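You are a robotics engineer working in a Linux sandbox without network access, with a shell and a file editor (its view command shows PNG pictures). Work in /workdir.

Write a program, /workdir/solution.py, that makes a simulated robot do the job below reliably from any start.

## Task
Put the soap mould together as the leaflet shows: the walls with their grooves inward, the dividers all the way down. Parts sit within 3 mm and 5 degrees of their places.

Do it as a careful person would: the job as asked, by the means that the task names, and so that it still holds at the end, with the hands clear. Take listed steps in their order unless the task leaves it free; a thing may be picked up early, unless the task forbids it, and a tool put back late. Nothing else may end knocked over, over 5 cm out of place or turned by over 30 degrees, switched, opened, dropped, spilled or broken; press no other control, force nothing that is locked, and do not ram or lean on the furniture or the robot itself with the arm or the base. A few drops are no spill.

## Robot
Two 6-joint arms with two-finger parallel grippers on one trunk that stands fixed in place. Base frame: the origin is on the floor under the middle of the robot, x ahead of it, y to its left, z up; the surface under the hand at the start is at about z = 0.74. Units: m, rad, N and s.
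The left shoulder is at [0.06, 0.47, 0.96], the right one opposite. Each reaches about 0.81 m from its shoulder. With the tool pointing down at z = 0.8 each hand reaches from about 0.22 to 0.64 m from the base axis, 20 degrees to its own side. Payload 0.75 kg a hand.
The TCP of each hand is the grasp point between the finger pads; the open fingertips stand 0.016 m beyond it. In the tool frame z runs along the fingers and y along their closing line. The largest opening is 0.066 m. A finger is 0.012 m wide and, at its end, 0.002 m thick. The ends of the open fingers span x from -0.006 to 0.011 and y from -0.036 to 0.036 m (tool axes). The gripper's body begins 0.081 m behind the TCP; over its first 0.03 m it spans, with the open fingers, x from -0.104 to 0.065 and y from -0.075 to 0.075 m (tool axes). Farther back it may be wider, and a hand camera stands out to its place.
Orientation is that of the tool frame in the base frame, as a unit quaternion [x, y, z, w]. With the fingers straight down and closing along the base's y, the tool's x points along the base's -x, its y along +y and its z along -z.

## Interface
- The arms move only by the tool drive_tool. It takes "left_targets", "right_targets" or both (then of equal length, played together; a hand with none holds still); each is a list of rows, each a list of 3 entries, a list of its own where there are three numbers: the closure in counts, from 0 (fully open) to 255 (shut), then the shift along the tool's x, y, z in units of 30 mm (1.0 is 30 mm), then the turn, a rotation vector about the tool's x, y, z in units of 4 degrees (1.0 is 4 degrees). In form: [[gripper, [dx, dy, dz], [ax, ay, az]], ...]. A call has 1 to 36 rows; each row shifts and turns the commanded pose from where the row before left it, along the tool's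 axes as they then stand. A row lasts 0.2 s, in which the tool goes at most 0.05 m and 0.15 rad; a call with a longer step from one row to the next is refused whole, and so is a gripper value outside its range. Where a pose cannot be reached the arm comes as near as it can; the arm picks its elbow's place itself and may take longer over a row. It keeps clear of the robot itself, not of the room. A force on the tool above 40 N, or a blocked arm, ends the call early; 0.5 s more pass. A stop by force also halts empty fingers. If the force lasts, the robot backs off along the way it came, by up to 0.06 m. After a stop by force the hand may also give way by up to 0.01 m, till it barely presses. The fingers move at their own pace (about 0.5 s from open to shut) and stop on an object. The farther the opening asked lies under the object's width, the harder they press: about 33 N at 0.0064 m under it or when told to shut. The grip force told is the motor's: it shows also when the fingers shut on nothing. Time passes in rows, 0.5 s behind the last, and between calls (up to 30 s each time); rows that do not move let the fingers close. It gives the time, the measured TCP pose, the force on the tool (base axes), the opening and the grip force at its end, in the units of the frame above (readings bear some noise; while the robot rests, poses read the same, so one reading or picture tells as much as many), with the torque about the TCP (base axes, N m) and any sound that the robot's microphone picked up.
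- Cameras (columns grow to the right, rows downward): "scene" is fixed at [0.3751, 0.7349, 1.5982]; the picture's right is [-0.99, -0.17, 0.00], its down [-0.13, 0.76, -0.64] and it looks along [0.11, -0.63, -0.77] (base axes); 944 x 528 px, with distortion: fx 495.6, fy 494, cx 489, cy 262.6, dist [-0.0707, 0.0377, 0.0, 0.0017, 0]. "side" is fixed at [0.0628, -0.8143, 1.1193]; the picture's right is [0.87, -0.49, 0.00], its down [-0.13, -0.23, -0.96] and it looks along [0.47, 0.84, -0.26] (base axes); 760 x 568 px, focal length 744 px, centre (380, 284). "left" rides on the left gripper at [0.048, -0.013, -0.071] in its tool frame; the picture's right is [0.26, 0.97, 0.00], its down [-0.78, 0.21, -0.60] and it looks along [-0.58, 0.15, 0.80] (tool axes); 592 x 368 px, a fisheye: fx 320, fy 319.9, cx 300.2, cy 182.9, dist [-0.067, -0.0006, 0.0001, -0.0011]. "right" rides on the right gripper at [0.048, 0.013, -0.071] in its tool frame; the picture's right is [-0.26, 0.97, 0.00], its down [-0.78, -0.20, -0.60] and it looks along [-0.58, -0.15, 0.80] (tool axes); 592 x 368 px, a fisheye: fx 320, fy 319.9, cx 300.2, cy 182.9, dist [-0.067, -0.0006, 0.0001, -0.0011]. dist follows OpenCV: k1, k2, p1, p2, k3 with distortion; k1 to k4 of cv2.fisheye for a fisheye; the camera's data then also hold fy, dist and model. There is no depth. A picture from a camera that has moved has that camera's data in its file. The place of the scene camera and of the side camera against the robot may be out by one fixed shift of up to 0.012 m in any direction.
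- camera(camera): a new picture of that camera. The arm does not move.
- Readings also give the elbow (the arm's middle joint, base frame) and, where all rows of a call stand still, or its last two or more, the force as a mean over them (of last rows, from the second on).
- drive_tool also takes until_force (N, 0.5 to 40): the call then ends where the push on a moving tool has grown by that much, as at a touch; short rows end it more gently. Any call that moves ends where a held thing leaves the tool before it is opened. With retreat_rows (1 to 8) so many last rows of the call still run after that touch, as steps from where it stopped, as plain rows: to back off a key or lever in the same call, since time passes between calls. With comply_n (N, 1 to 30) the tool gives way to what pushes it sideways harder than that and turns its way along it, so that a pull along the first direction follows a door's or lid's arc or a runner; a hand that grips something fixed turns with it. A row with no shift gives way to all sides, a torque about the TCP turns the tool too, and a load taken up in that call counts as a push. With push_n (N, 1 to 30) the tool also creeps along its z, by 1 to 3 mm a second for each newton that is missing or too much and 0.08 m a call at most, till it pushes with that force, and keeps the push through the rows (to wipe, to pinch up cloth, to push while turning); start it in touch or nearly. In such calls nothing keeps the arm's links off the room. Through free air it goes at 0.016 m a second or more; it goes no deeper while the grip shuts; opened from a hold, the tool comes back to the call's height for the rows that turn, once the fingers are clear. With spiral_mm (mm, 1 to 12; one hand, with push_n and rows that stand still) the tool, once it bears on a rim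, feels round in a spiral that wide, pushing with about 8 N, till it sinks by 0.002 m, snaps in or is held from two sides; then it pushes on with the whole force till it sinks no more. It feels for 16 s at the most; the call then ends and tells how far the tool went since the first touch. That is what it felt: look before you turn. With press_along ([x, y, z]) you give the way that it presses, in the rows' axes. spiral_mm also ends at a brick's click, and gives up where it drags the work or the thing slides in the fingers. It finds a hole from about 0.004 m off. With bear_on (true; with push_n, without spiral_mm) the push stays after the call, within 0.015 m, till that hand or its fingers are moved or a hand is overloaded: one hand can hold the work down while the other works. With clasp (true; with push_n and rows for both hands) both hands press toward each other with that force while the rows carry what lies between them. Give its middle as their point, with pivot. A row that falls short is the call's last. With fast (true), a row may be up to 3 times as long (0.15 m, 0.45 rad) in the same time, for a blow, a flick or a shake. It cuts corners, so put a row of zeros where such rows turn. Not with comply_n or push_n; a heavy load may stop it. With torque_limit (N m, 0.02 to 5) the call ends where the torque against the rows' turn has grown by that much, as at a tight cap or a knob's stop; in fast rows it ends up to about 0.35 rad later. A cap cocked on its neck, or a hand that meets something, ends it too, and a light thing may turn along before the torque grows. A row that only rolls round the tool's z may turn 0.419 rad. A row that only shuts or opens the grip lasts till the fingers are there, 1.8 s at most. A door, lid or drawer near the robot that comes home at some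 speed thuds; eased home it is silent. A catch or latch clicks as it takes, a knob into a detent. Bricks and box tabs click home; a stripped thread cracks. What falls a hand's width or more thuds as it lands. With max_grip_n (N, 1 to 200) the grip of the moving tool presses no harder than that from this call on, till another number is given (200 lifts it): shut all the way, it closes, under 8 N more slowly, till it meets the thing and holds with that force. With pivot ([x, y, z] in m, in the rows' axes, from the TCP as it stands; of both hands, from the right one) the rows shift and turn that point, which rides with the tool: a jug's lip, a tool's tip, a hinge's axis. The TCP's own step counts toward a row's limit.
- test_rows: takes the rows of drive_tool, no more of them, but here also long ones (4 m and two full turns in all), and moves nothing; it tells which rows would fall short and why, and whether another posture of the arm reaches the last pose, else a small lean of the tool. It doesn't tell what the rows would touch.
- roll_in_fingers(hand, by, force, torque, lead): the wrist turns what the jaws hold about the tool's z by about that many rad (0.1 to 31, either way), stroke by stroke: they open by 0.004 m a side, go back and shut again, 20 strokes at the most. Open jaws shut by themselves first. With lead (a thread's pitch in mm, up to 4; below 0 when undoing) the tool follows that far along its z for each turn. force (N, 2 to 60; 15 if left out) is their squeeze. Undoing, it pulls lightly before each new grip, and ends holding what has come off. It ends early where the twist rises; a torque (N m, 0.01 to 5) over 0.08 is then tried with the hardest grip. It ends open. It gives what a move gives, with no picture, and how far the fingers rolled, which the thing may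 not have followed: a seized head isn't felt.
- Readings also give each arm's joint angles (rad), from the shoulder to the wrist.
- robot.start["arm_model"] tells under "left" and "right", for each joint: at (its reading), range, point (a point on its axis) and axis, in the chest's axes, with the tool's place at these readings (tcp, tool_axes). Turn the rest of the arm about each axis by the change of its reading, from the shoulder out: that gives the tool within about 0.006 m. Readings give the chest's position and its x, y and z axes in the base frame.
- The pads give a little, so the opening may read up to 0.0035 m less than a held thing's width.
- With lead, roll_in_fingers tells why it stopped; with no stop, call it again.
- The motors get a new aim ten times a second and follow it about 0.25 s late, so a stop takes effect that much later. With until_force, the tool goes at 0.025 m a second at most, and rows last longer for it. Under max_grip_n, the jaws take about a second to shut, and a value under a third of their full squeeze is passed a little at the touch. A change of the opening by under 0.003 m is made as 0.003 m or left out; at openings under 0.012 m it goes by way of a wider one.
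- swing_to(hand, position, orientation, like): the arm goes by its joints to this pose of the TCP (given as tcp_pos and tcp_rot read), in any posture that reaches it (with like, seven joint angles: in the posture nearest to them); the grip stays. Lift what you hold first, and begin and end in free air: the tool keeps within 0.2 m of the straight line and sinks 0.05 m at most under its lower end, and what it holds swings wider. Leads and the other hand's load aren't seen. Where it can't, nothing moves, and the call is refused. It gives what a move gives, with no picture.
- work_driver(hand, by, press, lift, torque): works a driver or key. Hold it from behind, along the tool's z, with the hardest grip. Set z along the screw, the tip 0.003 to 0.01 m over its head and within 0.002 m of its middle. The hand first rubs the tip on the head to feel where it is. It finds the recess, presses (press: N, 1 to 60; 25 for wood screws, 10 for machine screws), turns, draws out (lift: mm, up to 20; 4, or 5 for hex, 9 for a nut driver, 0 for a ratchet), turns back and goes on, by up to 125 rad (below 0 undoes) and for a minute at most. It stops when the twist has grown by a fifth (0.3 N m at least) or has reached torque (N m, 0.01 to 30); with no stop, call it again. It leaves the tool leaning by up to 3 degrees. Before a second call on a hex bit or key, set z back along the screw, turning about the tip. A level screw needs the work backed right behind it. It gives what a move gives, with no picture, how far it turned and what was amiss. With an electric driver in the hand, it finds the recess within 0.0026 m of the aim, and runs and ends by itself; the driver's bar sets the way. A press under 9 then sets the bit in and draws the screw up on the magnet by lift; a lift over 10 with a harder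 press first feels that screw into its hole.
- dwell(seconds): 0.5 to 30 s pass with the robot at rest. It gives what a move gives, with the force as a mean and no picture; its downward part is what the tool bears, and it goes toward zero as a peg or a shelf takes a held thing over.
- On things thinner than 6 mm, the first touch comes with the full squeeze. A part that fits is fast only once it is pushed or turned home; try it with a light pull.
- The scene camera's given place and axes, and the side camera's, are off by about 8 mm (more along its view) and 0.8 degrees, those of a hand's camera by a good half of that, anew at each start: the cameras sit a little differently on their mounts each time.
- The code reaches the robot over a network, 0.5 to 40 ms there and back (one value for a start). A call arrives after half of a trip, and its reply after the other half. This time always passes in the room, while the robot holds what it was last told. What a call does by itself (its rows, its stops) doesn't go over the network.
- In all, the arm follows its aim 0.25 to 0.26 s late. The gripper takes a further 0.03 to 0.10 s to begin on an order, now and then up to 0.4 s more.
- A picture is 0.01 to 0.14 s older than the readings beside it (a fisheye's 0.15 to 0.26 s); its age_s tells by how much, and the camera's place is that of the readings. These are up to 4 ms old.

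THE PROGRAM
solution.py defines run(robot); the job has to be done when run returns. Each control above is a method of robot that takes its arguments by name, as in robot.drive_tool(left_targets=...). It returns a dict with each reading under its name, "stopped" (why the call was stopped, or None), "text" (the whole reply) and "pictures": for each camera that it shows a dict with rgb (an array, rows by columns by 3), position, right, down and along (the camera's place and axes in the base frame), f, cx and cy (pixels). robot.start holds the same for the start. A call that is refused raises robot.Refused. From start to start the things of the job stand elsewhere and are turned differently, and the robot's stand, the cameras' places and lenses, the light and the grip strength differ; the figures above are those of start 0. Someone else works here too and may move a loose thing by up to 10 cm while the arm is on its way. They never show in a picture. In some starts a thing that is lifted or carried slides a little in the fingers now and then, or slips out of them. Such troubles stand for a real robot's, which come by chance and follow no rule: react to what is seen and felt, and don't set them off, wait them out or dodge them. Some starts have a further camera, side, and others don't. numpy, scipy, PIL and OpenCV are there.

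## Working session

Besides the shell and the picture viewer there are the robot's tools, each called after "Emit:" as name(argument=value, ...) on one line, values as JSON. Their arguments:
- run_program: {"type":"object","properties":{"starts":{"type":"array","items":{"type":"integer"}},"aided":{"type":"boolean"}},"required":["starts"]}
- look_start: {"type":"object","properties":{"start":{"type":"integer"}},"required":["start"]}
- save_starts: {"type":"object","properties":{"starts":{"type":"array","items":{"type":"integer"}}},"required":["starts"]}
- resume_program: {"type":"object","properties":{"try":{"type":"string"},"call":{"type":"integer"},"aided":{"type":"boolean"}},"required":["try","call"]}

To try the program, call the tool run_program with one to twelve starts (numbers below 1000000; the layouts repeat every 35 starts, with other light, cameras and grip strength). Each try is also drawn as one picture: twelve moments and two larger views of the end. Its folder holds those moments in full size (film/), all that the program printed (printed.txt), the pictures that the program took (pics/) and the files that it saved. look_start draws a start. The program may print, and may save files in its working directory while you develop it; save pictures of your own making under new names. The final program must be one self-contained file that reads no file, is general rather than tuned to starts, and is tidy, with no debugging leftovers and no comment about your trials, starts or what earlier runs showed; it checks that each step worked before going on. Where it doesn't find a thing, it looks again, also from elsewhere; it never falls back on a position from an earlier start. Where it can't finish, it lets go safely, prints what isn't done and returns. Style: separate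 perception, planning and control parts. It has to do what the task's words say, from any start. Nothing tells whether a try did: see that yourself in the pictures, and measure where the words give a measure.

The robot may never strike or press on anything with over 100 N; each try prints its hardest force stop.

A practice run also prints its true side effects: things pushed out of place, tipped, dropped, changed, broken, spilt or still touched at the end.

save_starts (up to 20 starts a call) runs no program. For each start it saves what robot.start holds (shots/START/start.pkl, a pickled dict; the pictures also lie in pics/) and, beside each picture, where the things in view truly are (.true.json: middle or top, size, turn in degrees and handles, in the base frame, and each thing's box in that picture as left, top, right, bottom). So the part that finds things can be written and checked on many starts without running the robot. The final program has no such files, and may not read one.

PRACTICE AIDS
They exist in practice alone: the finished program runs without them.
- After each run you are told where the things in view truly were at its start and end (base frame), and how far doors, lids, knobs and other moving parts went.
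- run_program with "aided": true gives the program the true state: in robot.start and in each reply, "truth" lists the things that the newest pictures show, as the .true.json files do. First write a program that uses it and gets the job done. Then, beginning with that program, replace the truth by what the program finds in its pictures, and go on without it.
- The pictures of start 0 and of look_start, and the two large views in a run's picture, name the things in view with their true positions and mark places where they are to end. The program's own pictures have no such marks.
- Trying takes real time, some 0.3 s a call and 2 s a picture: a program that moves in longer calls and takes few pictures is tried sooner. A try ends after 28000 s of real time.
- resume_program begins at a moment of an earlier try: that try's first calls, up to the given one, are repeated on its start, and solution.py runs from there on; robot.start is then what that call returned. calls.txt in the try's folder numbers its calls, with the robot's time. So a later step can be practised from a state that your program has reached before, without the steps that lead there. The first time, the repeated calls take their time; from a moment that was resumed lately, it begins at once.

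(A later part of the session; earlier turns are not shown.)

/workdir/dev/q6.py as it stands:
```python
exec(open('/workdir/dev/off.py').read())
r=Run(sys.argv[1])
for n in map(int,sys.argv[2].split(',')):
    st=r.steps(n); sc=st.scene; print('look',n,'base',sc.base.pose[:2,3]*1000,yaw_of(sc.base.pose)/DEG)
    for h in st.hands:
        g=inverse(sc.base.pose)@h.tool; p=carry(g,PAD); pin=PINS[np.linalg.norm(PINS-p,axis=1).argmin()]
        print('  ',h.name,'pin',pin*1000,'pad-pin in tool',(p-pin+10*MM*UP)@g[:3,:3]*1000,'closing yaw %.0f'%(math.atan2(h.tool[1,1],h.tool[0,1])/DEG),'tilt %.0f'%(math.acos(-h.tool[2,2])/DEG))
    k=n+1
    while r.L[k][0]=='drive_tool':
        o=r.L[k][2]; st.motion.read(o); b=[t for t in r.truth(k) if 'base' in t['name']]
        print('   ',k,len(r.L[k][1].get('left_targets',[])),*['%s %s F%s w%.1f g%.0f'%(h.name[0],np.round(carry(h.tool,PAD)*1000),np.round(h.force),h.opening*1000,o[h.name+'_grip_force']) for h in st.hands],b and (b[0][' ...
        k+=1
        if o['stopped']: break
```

```bash
cd /workdir; python3 dev/q6.py 022_start5 193,253,313,376 2>&1 | cut -c1-200; python3 dev/q6.py 022_start34 52,113 | cut -c1-200; cat dev/v.py | head -30
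```

```text
look 193 base [530.06 -94.89] 109.48127438714215
   left pin [92. 92. 50.] pad-pin in tool [ 0.43 -0.29 -0.72] closing yaw -11 tilt 24
   right pin [-92.  92.  50.] pad-pin in tool [ 0.82 -1.26  1.82] closing yaw 49 tilt 0
    194 4 l [413. -38. 780.] F[ 1. -1.  7.] w7.7 g29 r [ 473. -212.  778.] F[4. 2. 8.] w7.7 g28 ([0.529, -0.102], 109.0) 
    195 8 l [398. -28. 779.] F[ 20. -11.  -1.] w7.3 g29 r [ 465. -204.  776.] F[-14. -10.   8.] w7.7 g29 ([0.517, -0.092], 111.0) 
    196 8 l [346. -28. 770.] F[-2.  2. -0.] w0.0 g21 r [ 460. -196.  775.] F[2. 2. 2.] w7.7 g29 ([0.515, -0.084], 111.0) STOP
look 253 base [514.72 -78.38] 110.81513933592859
   left pin [92. 92. 50.] pad-pin in tool [1.79 0.2  0.42] closing yaw -9 tilt 24
   right pin [-92.  92.  50.] pad-pin in tool [ 0.18  0.11 -0.04] closing yaw 51 tilt 0
    254 4 l [397. -24. 779.] F[-4.  4.  3.] w7.7 g29 r [ 461. -196.  780.] F[2. 0. 5.] w7.7 g29 ([0.514, -0.084], 111.0) 
    255 9 l [374. -18. 777.] F[15. -5. -4.] w7.7 g29 r [ 454. -189.  776.] F[-13. -11.   8.] w7.7 g29 ([0.497, -0.072], 115.0) 
    256 9 l [323. -20. 772.] F[-4.  7.  0.] w0.0 g23 r [ 447. -177.  772.] F[5. 5. 4.] w7.7 g29 ([0.494, -0.062], 114.0) STOP
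look 313 base [493.93 -56.89] 114.64409016252141
   left pin [92. 92. 50.] pad-pin in tool [ 0.76  0.88 -0.01] closing yaw -5 tilt 24
   right pin [-92.  92.  50.] pad-pin in tool [ 0.04 -0.55  0.5 ] closing yaw 55 tilt 0
    314 4 l [372. -11. 780.] F[-3.  4.  4.] w7.7 g29 r [ 448. -179.  779.] F[-4. -4.  1.] w7.7 g29 ([0.493, -0.063], 114.0) 
    315 8 l [359. -10. 779.] F[19. -6. -2.] w7.7 g29 r [ 445. -173.  776.] F[-13. -14.   9.] w7.7 g29 ([0.483, -0.055], 117.0) 
    316 8 l [319.  -6. 776.] F[16. -1. -0.] w8.0 g29 r [ 438. -152.  773.] F[-11. -18.  13.] w8.0 g29 ([0.451, -0.029], 129.0) 
    317 8 l [297. -11. 776.] F[ 9. 17. 12.] w7.7 g29 r [ 447. -132.  773.] F[ -7. -24.   6.] w8.0 g28 ([0.432, -0.008], 139.0) 
    318 8 l [280. -19. 776.] F[-1. -4.  1.] w7.7 g30 r [434. -90. 772.] F[5. 6. 1.] w0.0 g21 ([0.414, -0.01], 142.0) STOP
look 376 base [414.02  -6.59] 142.24844865464706
   left pin [ 92. -92.  50.] pad-pin in tool [ 0.37 -0.49 -0.08] closing yaw -23 tilt 0
   right pin [-92.  92.  50.] pad-pin in tool [-0.8  -0.07  2.3 ] closing yaw -112 tilt 0
    377 4 l [397. 123. 780.] F[-2.  0.  6.] w7.7 g29 r [ 429. -136.  778.] F[ 1. -1.  4.] w7.7 g28 ([0.414, -0.01], 142.0) 
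    378 8 l [352. 137. 775.] F[11. -8. -8.] w7.7 g29 r [ 430. -114.  773.] F[-9. -7.  3.] w7.7 g29 ([0.391, 0.007], 152.0) 
    379 8 l [307. 138. 774.] F[10. -8. -9.] w7.7 g29 r [439. -90. 773.] F[-11. -11.   5.] w7.7 g29 ([0.373, 0.019], 165.0) 
    380 8 l [264. 137. 775.] F[ 9. -6. -9.] w7.7 g29 r [443. -60. 773.] F[ -9. -12.   5.] w7.7 g30 ([0.353, 0.033], 177.0) 
    381 5 l [263. 137. 775.] F[ 3. -6.  3.] w7.7 g29 r [443. -60. 773.] F[7. 7. 4.] w7.7 g29 ([0.353, 0.033], 177.0) 
    382 4 l [263. 138. 775.] F[ 2. -3. -1.] w23.8 g0 r [444. -62. 773.] F[6. 6. 4.] w23.4 g0 ([0.353, 0.033], 177.0) 
    383 7 l [260. 145. 799.] F[ 0. -1. -4.] w23.8 g0 r [440. -65. 796.] F[-1. -0. -4.] w23.8 g0 ([0.353, 0.033], 177.0) 
    384 4 l [260. 145. 800.] F[ 2. -2. -4.] w65.5 g0 r [441. -64. 798.] F[-1. -2. -4.] w65.5 g0 ([0.353, 0.033], 177.0) 
look 52 base [429.07 -43.41] 111.22536789955794
   left pin [ 92. -92.  50.] pad-pin in tool [ 1.28 -0.17  1.13] closing yaw -24 tilt 12
   right pin [-92.  92.  50.] pad-pin in tool [1.42 3.93 5.98] closing yaw 156 tilt 0
    53 4 l [482.  76. 778.] F[ 2. -1.  6.] w7.8 g21 r [ 374. -163.  773.] F[ 3. -1.  7.] w7.8 g21 ([0.429, -0.048], -70.0) 
    54 9 l [460.  74. 776.] F[16. -9. -6.] w7.8 g21 r [ 387. -179.  773.] F[-18.  -1.  15.] w8.0 g21 ([0.425, -0.055], -62.0) 
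    55 9 l [455.  76. 775.] F[-12.  11.   0.] w7.8 g21 r [ 396. -182.  773.] F[7. 2. 4.] w8.0 g21 ([0.427, -0.056], -59.0) STOP
look 113 base [426.87 -51.44] 121.8468223734734
   left pin [ 92. -92.  50.] pad-pin in tool [-1.36 -0.23  0.99] closing yaw -43 tilt 0
   right pin [-92.  92.  50.] pad-pin in tool [ 0.3  -1.49  1.92] closing yaw 32 tilt 0
    114 4 l [455.  75. 779.] F[ 3. -5.  6.] w7.8 g22 r [ 396. -178.  778.] F[-2. -3.  3.] w7.8 g20 ([0.426, -0.056], -59.0) 
    115 9 l [396. 101. 772.] F[ 11. -12.  -7.] w7.8 g21 r [ 404. -159.  773.] F[-8. -4.  2.] w7.8 g21 ([0.401, -0.033], -44.0) 
    116 8 l [352. 116. 772.] F[ 10. -11.  -8.] w7.8 g21 r [ 422. -135.  772.] F[-10.  -5.   1.] w7.8 g21 ([0.387, -0.013], -30.0) 
    117 8 l [306. 124. 772.] F[ 9. -9. -4.] w7.8 g21 r [ 433. -106.  772.] F[-11. -10.   2.] w7.8 g21 ([0.37, 0.005], -17.0) 
    118 8 l [266. 125. 773.] F[ 8. -7. -2.] w7.8 g21 r [444. -70. 772.] F[-11. -13.   6.] w7.8 g21 ([0.355, 0.022], -3.0) 
    119 5 l [266. 125. 773.] F[ 0. -0.  0.] w7.8 g21 r [444. -70. 772.] F[-4. -5.  2.] w7.8 g21 ([0.355, 0.022], -3.0) 
    120 4 l [265. 125. 773.] F[ 0.  1. -2.] w23.8 g0 r [445. -71. 773.] F[ 0. -0.  0.] w23.8 g0 ([0.355, 0.022], -3.0) 
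    121 7 l [261. 132. 797.] F[ 1. -2. -5.] w23.8 g0 r [440. -75. 794.] F[ 0. -0. -4.] w23.8 g0 ([0.355, 0.022], -3.0) 
    122 4 l [262. 133. 798.] F[ 1. -1. -4.] w65.7 g0 r [440. -75. 794.] F[ 0.  2. -1.] w65.7 g0 ([0.355, 0.022], -3.0) 
import sys,glob,cv2,numpy as np
# v.py START "n1,n2" [scale] [cols]
d=sorted(glob.glob('runs/*_start%s'%sys.argv[1]))[-1] if not '/' in sys.argv[1] else sys.argv[1]
sc=float(sys.argv[3]) if len(sys.argv)>3 else 0.8
ims=[cv2.imread('%s/look%03d.jpg'%(d,int(n))) for n in sys.argv[2].split(',')]
T=[]
for n,im in zip(sys.argv[2].split(','),ims):
    for k in range(im.shape[1]//888):
        t=cv2.resize(im[:,k*888:(k+1)*888],None,fx=sc,fy=sc,interpolation=cv2.INTER_AREA if sc<1 else cv2.INTER_CUBIC); cv2.putText(t,n,(5,22),0,0.7,(0,255,255),2); T.append(t)
c=int(sys.argv[4]) if len(sys.argv)>4 else 2
while len(T)%c: T.append(T[0]*0)
cv2.imwrite('v/m.png',np.vstack([np.hstack(T[i:i+c]) for i in range(0,len(T),c)]))
```

```bash
cd /workdir; cat src/10_geometry.py src/42_transfers.py; cat dev/sub.py
```

```text
# ============================================================================
# Geometry: poses are 4 x 4 matrices, lengths in metres, angles in radians
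# ============================================================================

MM = 1e-3
DEG = math.pi / 180
UP = np.array([0.0, 0.0, 1.0])


def rotation(vector):
    return cv2.Rodrigues(np.asarray(vector, float))[0]


def rotation_vector(matrix):
    return Rotation.from_matrix(matrix).as_rotvec()


def pose(position=(0, 0, 0), turn=(0, 0, 0)):
    out = np.eye(4)
    out[:3, :3] = rotation(turn)
    out[:3, 3] = position
    return out


def about_y(angle):
    c, s, zero = np.cos(angle), np.sin(angle), np.zeros_like(angle)
    return np.moveaxis(np.array([[c, zero, s], [zero, zero + 1, zero], [-s, zero, c]]), (0, 1), (-2, -1))


def about_z(angle):
    c, s, zero = np.cos(angle), np.sin(angle), np.zeros_like(angle)
    return np.moveaxis(np.array([[c, -s, zero], [s, c, zero], [zero, zero, zero + 1]]), (0, 1), (-2, -1))


def flat_pose(x, y, z, yaw):
    """An upright pose, or a stack of them."""
    x, y, z, yaw = np.broadcast_arrays(x, y, z, np.asarray(yaw, float))
    out = np.zeros(yaw.shape + (4, 4))
    out[..., :3, :3], out[..., 3] = about_z(yaw), np.stack([x, y, z, np.ones_like(yaw)], -1)
    return out


def inverse(a):
    out = np.eye(4)
    out[:3, :3] = a[:3, :3].T
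    out[:3, 3] = -a[:3, :3].T @ a[:3, 3]
    return out


def carry(a, points):
    """Points of a's frame, in the frame that a is given in. A stack of poses gives a stack of results."""
    return np.asarray(points) @ np.swapaxes(a[..., :3, :3], -1, -2) + (a[:3, 3] if a.ndim == 2 else a[..., None, :3, 3])


def shifted(a, shift):
    out = a.copy()
    out[..., :3, 3] += shift
    return out


def nudged(a, step):
    """The pose shifted by step[:3] and turned about its own origin by step[3:]."""
    out = shifted(a, step[:3])
    out[..., :3, :3] = rotation(step[3:]) @ a[..., :3, :3]
    return out


def difference(a, b):
    """The step that nudges b onto a."""
    return np.r_[a[:3, 3] - b[:3, 3], rotation_vector(a[:3, :3] @ b[:3, :3].T)]


def yaw_of(a):
    return np.arctan2(a[..., 1, 0], a[..., 0, 0])


def wrap(angle, period=2 * math.pi):
    return (angle + period / 2) % period - period / 2


def unit(v):
    return v / np.maximum(np.linalg.norm(v, axis=-1, keepdims=True), 1e-12)


def skew(v):
    return np.array([[0, -v[2], v[1]], [v[2], 0, -v[0]], [-v[1], v[0], 0]])


def halfway(a, b, share):
    """The pose that lies this share of the way from a to b."""
    return nudged(a, share * difference(b, a))


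def lattice(low, high, spacing):
    """Points that cover the faces of a box."""
    axes = [np.linspace(a, b, max(2, math.ceil((b - a) / spacing) + 1)) for a, b in zip(low, high)]
    points = np.stack(np.meshgrid(*axes), -1).reshape(-1, 3)
    return points[((points == low) | (points == high)).any(1)]
# ============================================================================
# Planning: how a part gets into a hand
# ============================================================================

HOVER = 70 * MM         # from how far back a hand looks at its grasp, and how far it lifts
PLAY = 16 * MM          # how much wider than a thing the fingers are opened


def backed(tools, distance):
    """Poses of the tool, drawn back as steeply as the plane of the fingers allows."""
    closing = tools[..., :3, 1]
    return shifted(tools, distance * unit(UP - closing * closing[..., 2:]))


def strain(hand, tools, lift):
    """A cost for each of these poses of the tool, which grows toward the end of the arm's range."""
    ease = np.minimum(*(hand.arm.ease(hand.calibration.posture(backed(tools, back))) for back in (0, lift)))
    return np.where((ease > 0.04) & (tools[..., 2, 2] < -0.4), 0.25 / (np.maximum(ease, 0) + 0.05), np.inf)


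def hold_strain(hand, tools, opening, terrain=None, lift=HOVER):
    """The strain of poses in which the fingers are round a part, as far as there is room for them."""
    costs = strain(hand, tools, lift)
    if terrain is not None:
        reached = np.isfinite(costs)
        costs[reached] = np.where(terrain.admits(tools[reached], opening), costs[reached], np.inf)
    return costs


class Grasp:
    """A pose of the tool in a part's frame, with the part's width there.

    'target' is where the open hand is sent: the part tips from there into the grasp as the fingers shut."""

    def __init__(self, where, target, width, opening, sink):
        self.pose, self.target, self.width, self.opening, self.sink = where, target, width, opening, sink


class Grasps:
    """A choice of grasps of one kind, each with a cost. The fingers slant along the part, if at all."""

    def __init__(self, width, frames, offsets, best=(0, 0), leans=(0,), sink=0.0, play=PLAY):
        choices = list(itertools.product(frames, offsets, (-1, 1), (0, math.pi), np.arange(-30, 36, 5) * DEG))
        self.poses = np.array([frame @ pointing_down((sign * offset * MM, 0, sink * abs(tilt)), yaw, tilt)
                               for frame, offset, sign, yaw, tilt in choices])
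        self.costs = np.array([((offset - best[0]) / 22) ** 2 + ((-sign * math.cos(yaw) * tilt / DEG - best[1]) / 18) ** 2
                               for _, offset, sign, yaw, tilt in choices])
        self.width, self.opening, self.leans, self.sink = width, width + play, np.array(leans) * DEG, sink
        self.tipped = np.array([frames[0] @ pose(turn=(lean, 0, 0)) @ inverse(frames[0]) for lean in self.leans])

    def grasp(self, index, lean=0):
        return Grasp(self.poses[index], self.tipped[lean] @ self.poses[index], self.width,
                     self.opening + 30 * MM * abs(self.leans[lean]), self.sink)


def face_grasps(shape, depth, offsets):
    """From the top. A wall that is out of reach otherwise is taken with a lean, and tips over a little in the grip."""
    return Grasps(shape.thickness, [pose((0, 0, shape.height - depth * MM))], offsets,
                  leans=(0, -9, 9, -18, 18) if shape.colour == WALL else (0,))


def edge_grasps(shape, offsets):
    """For a part that lies on a face: by its top and foot, with the fingertips sunk onto what it lies on.

    The hand best slants away from the middle, where it leaves room for the other one."""
    frames = [pose((0, 0, BREADTH / 2), (roll, 0, 0)) @ pose((0, 0, 6.5 * MM - shape.thickness / 2))
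              for roll in (-math.pi / 2, math.pi / 2)]
    return Grasps(BREADTH, frames, offsets, (offsets[0], 15), sink=5.5 * MM)


def rim_grasps(shape, offsets):
    """For a part that leans on another or stands on its head: barely open, by the rim of its top or of its foot."""
    frames = [pose((0, 0, BREADTH - 11 * MM)), pose((0, 0, 11 * MM), (math.pi, 0, 0))]
    return Grasps(shape.thickness, frames, offsets, (offsets[0], 0), play=9 * MM)


GRASPS = {SIDE_WALL: face_grasps(SIDE_WALL, 20, (13, 25, 42)), END_WALL: face_grasps(END_WALL, 20, (11, 25, 42, 56)),
          LONG_DIVIDER: face_grasps(LONG_DIVIDER, 19, (13, 28)), SHORT_DIVIDER: face_grasps(SHORT_DIVIDER, 18, (19, 23))}
EDGE_GRASPS = {SIDE_WALL: edge_grasps(SIDE_WALL, (16, 25)), END_WALL: edge_grasps(END_WALL, (30, 45)),
               LONG_DIVIDER: edge_grasps(LONG_DIVIDER, (44, 78, 100)), SHORT_DIVIDER: edge_grasps(SHORT_DIVIDER, (56, 70))}
RIM_GRASPS = {SIDE_WALL: rim_grasps(SIDE_WALL, (13,)), END_WALL: rim_grasps(END_WALL, (11,)),
              LONG_DIVIDER: rim_grasps(LONG_DIVIDER, (44, 78, 100)), SHORT_DIVIDER: rim_grasps(SHORT_DIVIDER, (56, 70))}


class Picks:
    """The ways to take a part from where it rests: poses of the tool on the part, and their costs for each hand."""

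    def __init__(self, planner, part, grasps, brushed=()):
        """The fingers may brush against the things in 'brushed'."""
        terrain, targets = planner.terrain([part]), part.pose @ grasps.tipped[:, None] @ grasps.poses
        if brushed:
            terrain.narrow = planner.terrain([part, *brushed]).narrow
        costs = np.array([hold_strain(hand, targets, grasps.opening, terrain) for hand in planner.hands])
        costs += grasps.costs + 60 * np.abs(grasps.leans)[:, None] + planner.whims(costs.shape)
        self.hands, self.part, self.grasps, self.poses = planner.hands, part, grasps, grasps.poses
        self.costs, self.leans = costs.min(1), costs.argmin(1)

    def transfer(self, cost, hand, index):
        return Transfer(cost, self.hands[hand], self.part, self.grasps.grasp(index, self.leans[hand, index]))

    def best(self, count):
        """The cheapest ways, as transfers with no goal yet."""
        choices = [np.unravel_index(choice, self.costs.shape) for choice in np.argsort(self.costs, axis=None)[:count]]
        return [self.transfer(self.costs[choice], *choice) for choice in choices if np.isfinite(self.costs[choice])]


class Passes:
    """The same for a part that a hand holds already: it keeps it, or holds it out for the other hand."""

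    COST = 8.0
    MEETINGS = np.array([pose((x, y, z), (0, 0, yaw * DEG)) @ pose(turn=(0, pitch * DEG, 0)) @ pose(turn=(roll * DEG, 0, 0))
                         for x, y, z, yaw, pitch, roll in itertools.product(
                             (0.32, 0.4), (-0.05, 0.05), (0.9, 0.96), range(0, 360, 15), (-18, 0, 18), (-52, -38, 0, 38, 52))])
    BODY = np.concatenate([lattice(low, high, 12 * MM) for low, high in GRIPPER_BOXES])

    def __init__(self, planner, part, giver, grip, width):
        self.hands, self.part, self.grasps = planner.hands, part, GRASPS[part.shape]
        self.giver, self.taker = sorted(self.hands, key=lambda hand: hand is not giver)
        self.grip, self.poses = grip, np.r_[self.grasps.poses, [grip]]
        self.costs, self.meetings = np.full((2, len(self.poses)), np.inf), {}
        self.costs[self.hands.index(giver), -1] = (carry(grip, PAD)[0] / (22 * MM)) ** 2
        self.meet(planner.terrain([part]), self.beside(width))

    def gripper(self, opening):
        return np.concatenate([self.BODY, *fingers(FINGER_POINTS, opening)])

    def beside(self, width):
        """The grasps that the taker can come to without touching the giver."""
        giver, taker = [carry(self.grip, self.gripper(width + PLAY))], self.gripper(self.grasps.opening)
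        return [index for index, grasp in enumerate(self.grasps.poses) if apart(
            [carry(shifted(grasp, back * MM * UP), taker) for back in (0, 25, 50)], giver, 22 * MM)]

    def meet(self, terrain, indices):
        """For each of these grasps, the easiest pose in which the part can be held out."""
        poses = self.MEETINGS[np.isfinite(strain(self.giver, self.MEETINGS @ self.grip, HOVER))]
        low = np.r_[carry(self.grip, Terrain.BODY), self.part.corners(np.eye(4))]
        poses = poses[Terrain.gap(terrain.wide, carry(poses, low)) > 35 * MM]
        giving = strain(self.giver, poses @ self.grip, HOVER) + 10 * (poses[:, 2, 3] - 0.9)
        for index in indices if len(poses) else []:
            costs = giving + strain(self.taker, poses @ self.grasps.poses[index], HOVER)
            for k in np.argsort(costs)[:4]:
                if np.isfinite(costs[k]) and self.arms_apart(poses[k], self.grasps.poses[index]):
                    self.costs[self.hands.index(self.taker), index] = self.COST + costs[k] + self.grasps.costs[index]
                    self.meetings[index] = poses[k]
                    break

    def arms_apart(self, where, grasp):
        giver, taker = self.giver.calibration, self.taker.calibration
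        links = giver.links(giver.posture(where @ self.grip)) + [carry(where @ self.grip, Terrain.BODY)]
        hover = backed(where @ grasp, HOVER)
        return apart(taker.links(taker.posture(where @ grasp)) + [carry(hover, Terrain.BODY)], links, 45 * MM)

    def transfer(self, cost, hand, index):
        if self.hands[hand] is self.giver or index not in self.meetings:
            return Transfer(cost, self.giver, self.part, None)
        return Transfer(cost, self.taker, self.part, self.grasps.grasp(index), self.meetings[index])
def sub(fn,*pairs):
    s=open('/workdir/'+fn).read()
    for a,b in zip(pairs[::2],pairs[1::2]):
        if isinstance(a,tuple): i=s.index(a[0]); j=s.index(a[1],i) if a[1] else len(s); s=s[:i]+b+s[j:]
        else: assert a in s,(fn,a); s=s.replace(a,b)
    open('/workdir/'+fn,'w').write(s)
```

```bash
cd /workdir; cat src/43_planner.py src/54_insert.py
```

```text
# ============================================================================
# Planning: which hand takes which part, and where to
# ============================================================================

class Transfer:
    """A hand takes a part by a grasp, unless it has it already, and brings it to a goal.

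    If the other hand has the part, that holds it out at the pose 'meeting' first.
    The goal is a seat in a place of the mould, a pose on the table, or None if it is to be chosen later."""

    def __init__(self, cost, hand, part, grasp, meeting=None):
        self.cost, self.hand, self.part, self.grasp, self.meeting = cost, hand, part, grasp, meeting
        self.goal = self.place = None

    def to(self, goal, place=None):
        self.goal, self.place = goal, place
        return self


def cheapest(transfers):
    return min(transfers, key=lambda transfer: transfer.cost)


class Planner:
    """Chooses the transfers."""

    DETOUR = 15.0       # the cost of setting a part down on the way
    HOPELESS = 100.0    # the cost of setting it down where nothing is gained by that

    def __init__(self, scene, hands):
        self.scene, self.hands = scene, hands
        self.unrest = 0         # setbacks since the last part went in: the more, the more the choices vary
        self.random = np.random.default_rng(0)

    def whims(self, shape):
        return self.random.uniform(0, min(max(self.unrest - 1, 0), 4), shape)

    def terrain(self, without=()):
        return Terrain(self.scene, [thing for thing in self.scene.things if not thing.held and thing not in without])

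    def open_places(self):
        """The places that are still empty, step by step."""
        filled = [part.place for part in self.scene.parts]
        return [places for places in ([place for place in step if place not in filled] for step in STEPS) if places]

    def places_for(self, part):
        return [place for step in self.open_places() for place in step if place.shape is part.shape]

    def free_parts(self, shape):
        return [part for part in self.scene.parts if part.shape is shape and part.place is None and not part.lost]

    def urgent(self, part):
        """Whether a fallen part has to be taken up now. A divider may wait for its turn, unless it lies on the base."""
        over_base = (Ground.outline(part.corners()) & Ground.outline(self.scene.base.corners())).any()
        return part.shape.colour == WALL or part.shape is self.open_places()[0][0].shape or over_base

    def picks(self, part):
        return Picks(self, part, GRASPS[part.shape])

    def place_costs(self, place, base, terrain, grips):
        """For each hand, seat and grip: the cost of filling a place, with the base at this pose."""
        tools, opening = (base @ place.seats)[:, None] @ grips, GRASPS[place.shape].opening
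        return np.array([2 * hold_strain(hand, tools, opening, terrain, place.entry + 25 * MM) for hand in self.hands])

    def direct(self, ways, place):
        """The transfer straight into a place, by the best of these ways to get the part."""
        costs = ways.costs[:, None] + self.place_costs(place, self.scene.base.pose, self.terrain([ways.part]), ways.poses)
        hand, seat, grip = np.unravel_index(costs.argmin(), costs.shape)
        return ways.transfer(costs.min(), hand, grip).to(place.seats[seat], place)

    def spots(self, part, taken):
        """Poses on the table where a part can stand with room round it; a divider needs room to tip over as well."""
        taken = grown(np.uint8(taken | ~self.scene.floor), (24 if part.shape.colour == WALL else 80) * MM) > 0
        x, y, yaw = np.meshgrid(np.arange(0.24, 0.63, 0.035), np.arange(-0.56, 0.57, 0.04), np.arange(8) * math.pi / 4)
        poses = flat_pose(x.ravel(), y.ravel(), TABLE_Z, yaw.ravel())
        return poses[~taken[Ground.cells(carry(poses, lattice(*part.shape.bounds, 20 * MM)))].any(1)]

    def aside(self, ways, places, base, keep_free=False):
        """The transfer to a spot on the table from which the part goes best into one of these places."""
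        part, terrain, grasps = ways.part, self.terrain([ways.part]), GRASPS[ways.part.shape]
        ends = np.min([self.place_costs(place, base, Terrain(self.scene, ()), grasps.poses) for place in places], axis=(0, 2))

        def costs_via(spots, terrain):
            there = np.array([hold_strain(hand, spots[:, None] @ ways.poses, grasps.opening, terrain) for hand in self.hands])
            onward = (there[..., :len(grasps.poses)] + (grasps.costs + ends)[:, None]).min((0, 2))
            return ways.costs[:, None] + there + np.minimum(onward, self.HOPELESS)[:, None]

        spots = self.spots(part, (terrain.narrow > TABLE_Z + 1 * MM) | keep_free)
        if not len(spots):
            return ways.transfer(np.inf, 0, 0)
        spots = spots[np.argsort(costs_via(spots, None).min((0, 2)))[:40]]
        costs = costs_via(spots, terrain)
        hand, spot, grip = np.unravel_index(costs.argmin(), costs.shape)
        return ways.transfer(costs.min() + self.DETOUR / 3, hand, grip).to(spots[spot])

    def onward(self, ways):
        """The best transfer of one part: into a place if it is its turn, or else onto the table."""
        places = self.places_for(ways.part)
        options = [self.direct(ways, place) for place in places if place in self.open_places()[0]]
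        if not options or cheapest(options).cost > (2 * self.DETOUR if ways.part.shape.colour == WALL else self.HOPELESS):
            options.append(self.aside(ways, places, self.scene.base.pose))
        return cheapest(options)

    def for_load(self, hand):
        return self.onward(Passes(self, hand.load, hand, inverse(hand.load.seat), hand.width))

    def making_room(self, part):
        """Transfers that set aside the walls which stand nearest to a fallen part."""
        walls = [wall for wall in self.scene.standing() if wall.shape.colour == WALL and not wall.loose]
        for margin in (25 * MM, 50 * MM, 90 * MM):
            near = [wall for wall in walls if (Ground.outline(wall.corners()) & Ground.outline(part.corners(), margin)).any()]
            transfers = [self.aside(self.picks(wall), self.places_for(wall), self.scene.base.pose,
                                    Ground.outline(part.corners(), 80 * MM)) for wall in near]
            if any(np.isfinite(transfer.cost) for transfer in transfers):
                return transfers
        return []

    def for_fallen(self, part):
        """The transfer for a part that lies anyhow: by its faces if that can be done, or else by its edges or its rim."""
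        options = [self.onward(self.picks(part))]
        if options[0].cost > 2 * self.DETOUR:
            for transfer in Picks(self, part, EDGE_GRASPS[part.shape]).best(20)[::2]:
                passes = Passes(self, part, transfer.hand, transfer.grasp.pose, BREADTH)
                transfer.cost += passes.costs[:, :-1].min()
                options.append(transfer)
        if np.isinf(cheapest(options).cost):
            options += self.making_room(part)
        if np.isinf(cheapest(options).cost):
            dividers = [other for other in self.scene.parts if other.shape.colour == PLASTIC]
            options += Picks(self, part, RIM_GRASPS[part.shape], dividers).best(1)
        return cheapest(options)

    def for_trouble(self):
        """A transfer that helps with a fallen part that cannot wait; None if there is none."""
        for part in self.scene.parts:
            if part.loose and not part.lost and self.urgent(part):
                transfer = self.for_fallen(part)
                if np.isfinite(transfer.cost):
                    return transfer
        return None

    def for_step(self):
        """The transfer that best begins what is left of the present step."""
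        places = self.open_places()[0]
        ways, walls = [self.picks(part) for part in self.free_parts(places[0].shape)], places[0].shape.colour == WALL
        if not ways:
            raise Trouble(f"a {places[0].shape.name} is not to be found")
        table = {(way, place): self.direct(way, place) for way in ways for place in places}
        pairs = min((list(zip(ways, order)) for order in itertools.permutations(places)), key=lambda pairs: sum(
            min(table[pair].cost, 2 * self.DETOUR if walls else self.HOPELESS) for pair in pairs))
        best = cheapest(table[pair] for pair in pairs)
        if best.cost > self.DETOUR and walls:
            for way, place in pairs:
                detour = self.aside(way, [place], self.scene.base.pose)
                if detour.cost < min(best.cost, self.HOPELESS):
                    return detour
        if np.isinf(best.cost):
            raise Trouble(f"no hand can bring a {best.part} to its place")
        return best
# ============================================================================
# Control: putting a part into the mould
# ============================================================================

class Insertion:
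    """One hand lowers a part into its place while the other hand's camera watches."""

    PRESS = 4 * MM      # how far below a touch the hand is sent
    SEATED = 3.2 * MM   # a part that seems no higher than this needs no more pushing
    NEARLY = 11 * MM    # from here it may drop home by itself, should the fingers have come to rest on something
    ASTRAY = 3.5 * MM   # a part that has come down this far beside its seat is lifted again

    def __init__(self, steps, transfer):
        self.steps, self.transfer = steps, transfer
        self.motion, self.eyes, self.base = steps.motion, steps.eyes, steps.scene.base
        self.hand, self.part, self.entry = transfer.hand, transfer.part, transfer.place.entry
        self.watcher = steps.motion.other(self.hand)

    @property
    def seat(self):
        return self.base.pose @ self.transfer.goal

    def misses(self):
        """How far the part's two lower ends lie from their seats: along the part, across it and upward."""
        ends = self.part.shape.bounds * [1, 0, 0]
        return carry(inverse(self.seat) @ self.part.pose, ends) - ends

    def tool_at(self, height):
        return shifted(self.seat, height * UP) @ inverse(self.part.seat)

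    def look(self):
        self.steps.check_grip(self.hand, self.hand.width)
        self.eyes.look([self.watcher, self.hand], [self.part, self.base])
        return self.misses()

    def post_watcher(self, sights):
        """Send the watcher to the best of the sights that it has not been to yet, and look."""
        while sights:
            if self.steps.try_travel(self.watcher, sights.pop(0)):
                return self.look()
        raise Trouble(f"the {self.watcher.name} hand finds nowhere to watch from")

    def line_up(self):
        """Bring the part to just above where it engages."""
        for _ in range(4):
            self.motion.reach({self.hand: self.tool_at(self.entry + 5 * MM)}, 1 * MM, tries=2)
            if (np.abs(self.look())[:, :2] < [1.0 * MM, 1.4 * MM]).all():
                break

    def wiggle(self):
        """Press lightly and move to and fro, first along the part and then across it, most at an end that is held up."""
        off, heights = inverse(self.seat) @ self.part.pose, self.misses()[:, 2]
        start = flat_pose(*-off[:2, 3], -self.PRESS, -yaw_of(off)) @ inverse(self.seat) @ self.hand.tool
        uneven = np.clip((heights[1] - heights[0]) / (5 * MM), -1, 1)
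        corners = np.array([(0, 0), (0, 0), (2, 0), (-2, 0), (0, 0), (0, 2), (0, -2), (0, 0)]) * MM
        tools = [self.seat @ flat_pose(x, y, 0, uneven * y / (0.35 * self.part.shape.length)) @ start
                 for x, y in np.linspace(corners[:-1], corners[1:], 3, axis=1)[:, 1:].reshape(-1, 2)]
        self.motion.follow({self.hand: self.hand.posture_for(np.array(tools))})

    def sinks_to(self, height):
        """Look, and wiggle for as long as that helps, till the whole part is below this height."""
        highest, in_vain = self.look()[:, 2].max(), 0
        while highest > height and in_vain < 2 and np.abs(self.misses()[:, :2]).max() < self.ASTRAY:
            self.wiggle()
            before, highest = highest, self.look()[:, 2].max()
            in_vain += highest > before - 1.5 * MM
        return highest <= height

    def push_home(self):
        drop = self.misses()[:, 2].mean() - self.entry + 8 * MM
        self.motion.straight({self.hand: shifted(self.hand.tool, -drop * UP)}, 4 * MM)
        if not self.sinks_to(self.entry - 3.5 * MM):
            return False
        for _ in range(2):
            self.motion.straight({self.hand: self.tool_at(-4 * MM)}, 6 * MM)
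            if self.sinks_to(self.SEATED) or self.misses()[:, 2].max() < self.NEARLY:
                return True
        return False

    def draw_out(self):
        """Lift the part clear, and level it on the way so that it does not jam."""
        for _ in range(3):
            self.motion.straight({self.hand: self.tool_at(self.entry + 8 * MM)}, 5 * MM)
            if self.look()[:, 2].min() > self.entry + 1 * MM:
                break

    def run(self):
        self.steps.travel(self.hand, self.tool_at(self.entry + 25 * MM))
        self.motion.set_fingers([self.watcher], FULL_OPENING)
        sights = Sights(self.steps.planner, self.eyes, self.watcher, self.transfer).ranked()
        for attempt in range(6):
            if attempt % 2 == 0:
                self.post_watcher(sights)
            self.line_up()
            if self.push_home():
                break
            self.draw_out()
        else:
            raise Trouble(f"the {self.part} does not go in")
        self.motion.relax([self.hand])
        self.steps.let_go(self.hand)
        self.part.pose = halfway(self.part.pose, self.seat, 0.5)
        self.eyes.look([self.watcher, self.hand], [self.part, self.base])
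        self.steps.scene.settle(self.part)
        if self.part.place is None:
            raise Trouble(f"the {self.part} is not all the way down")
```

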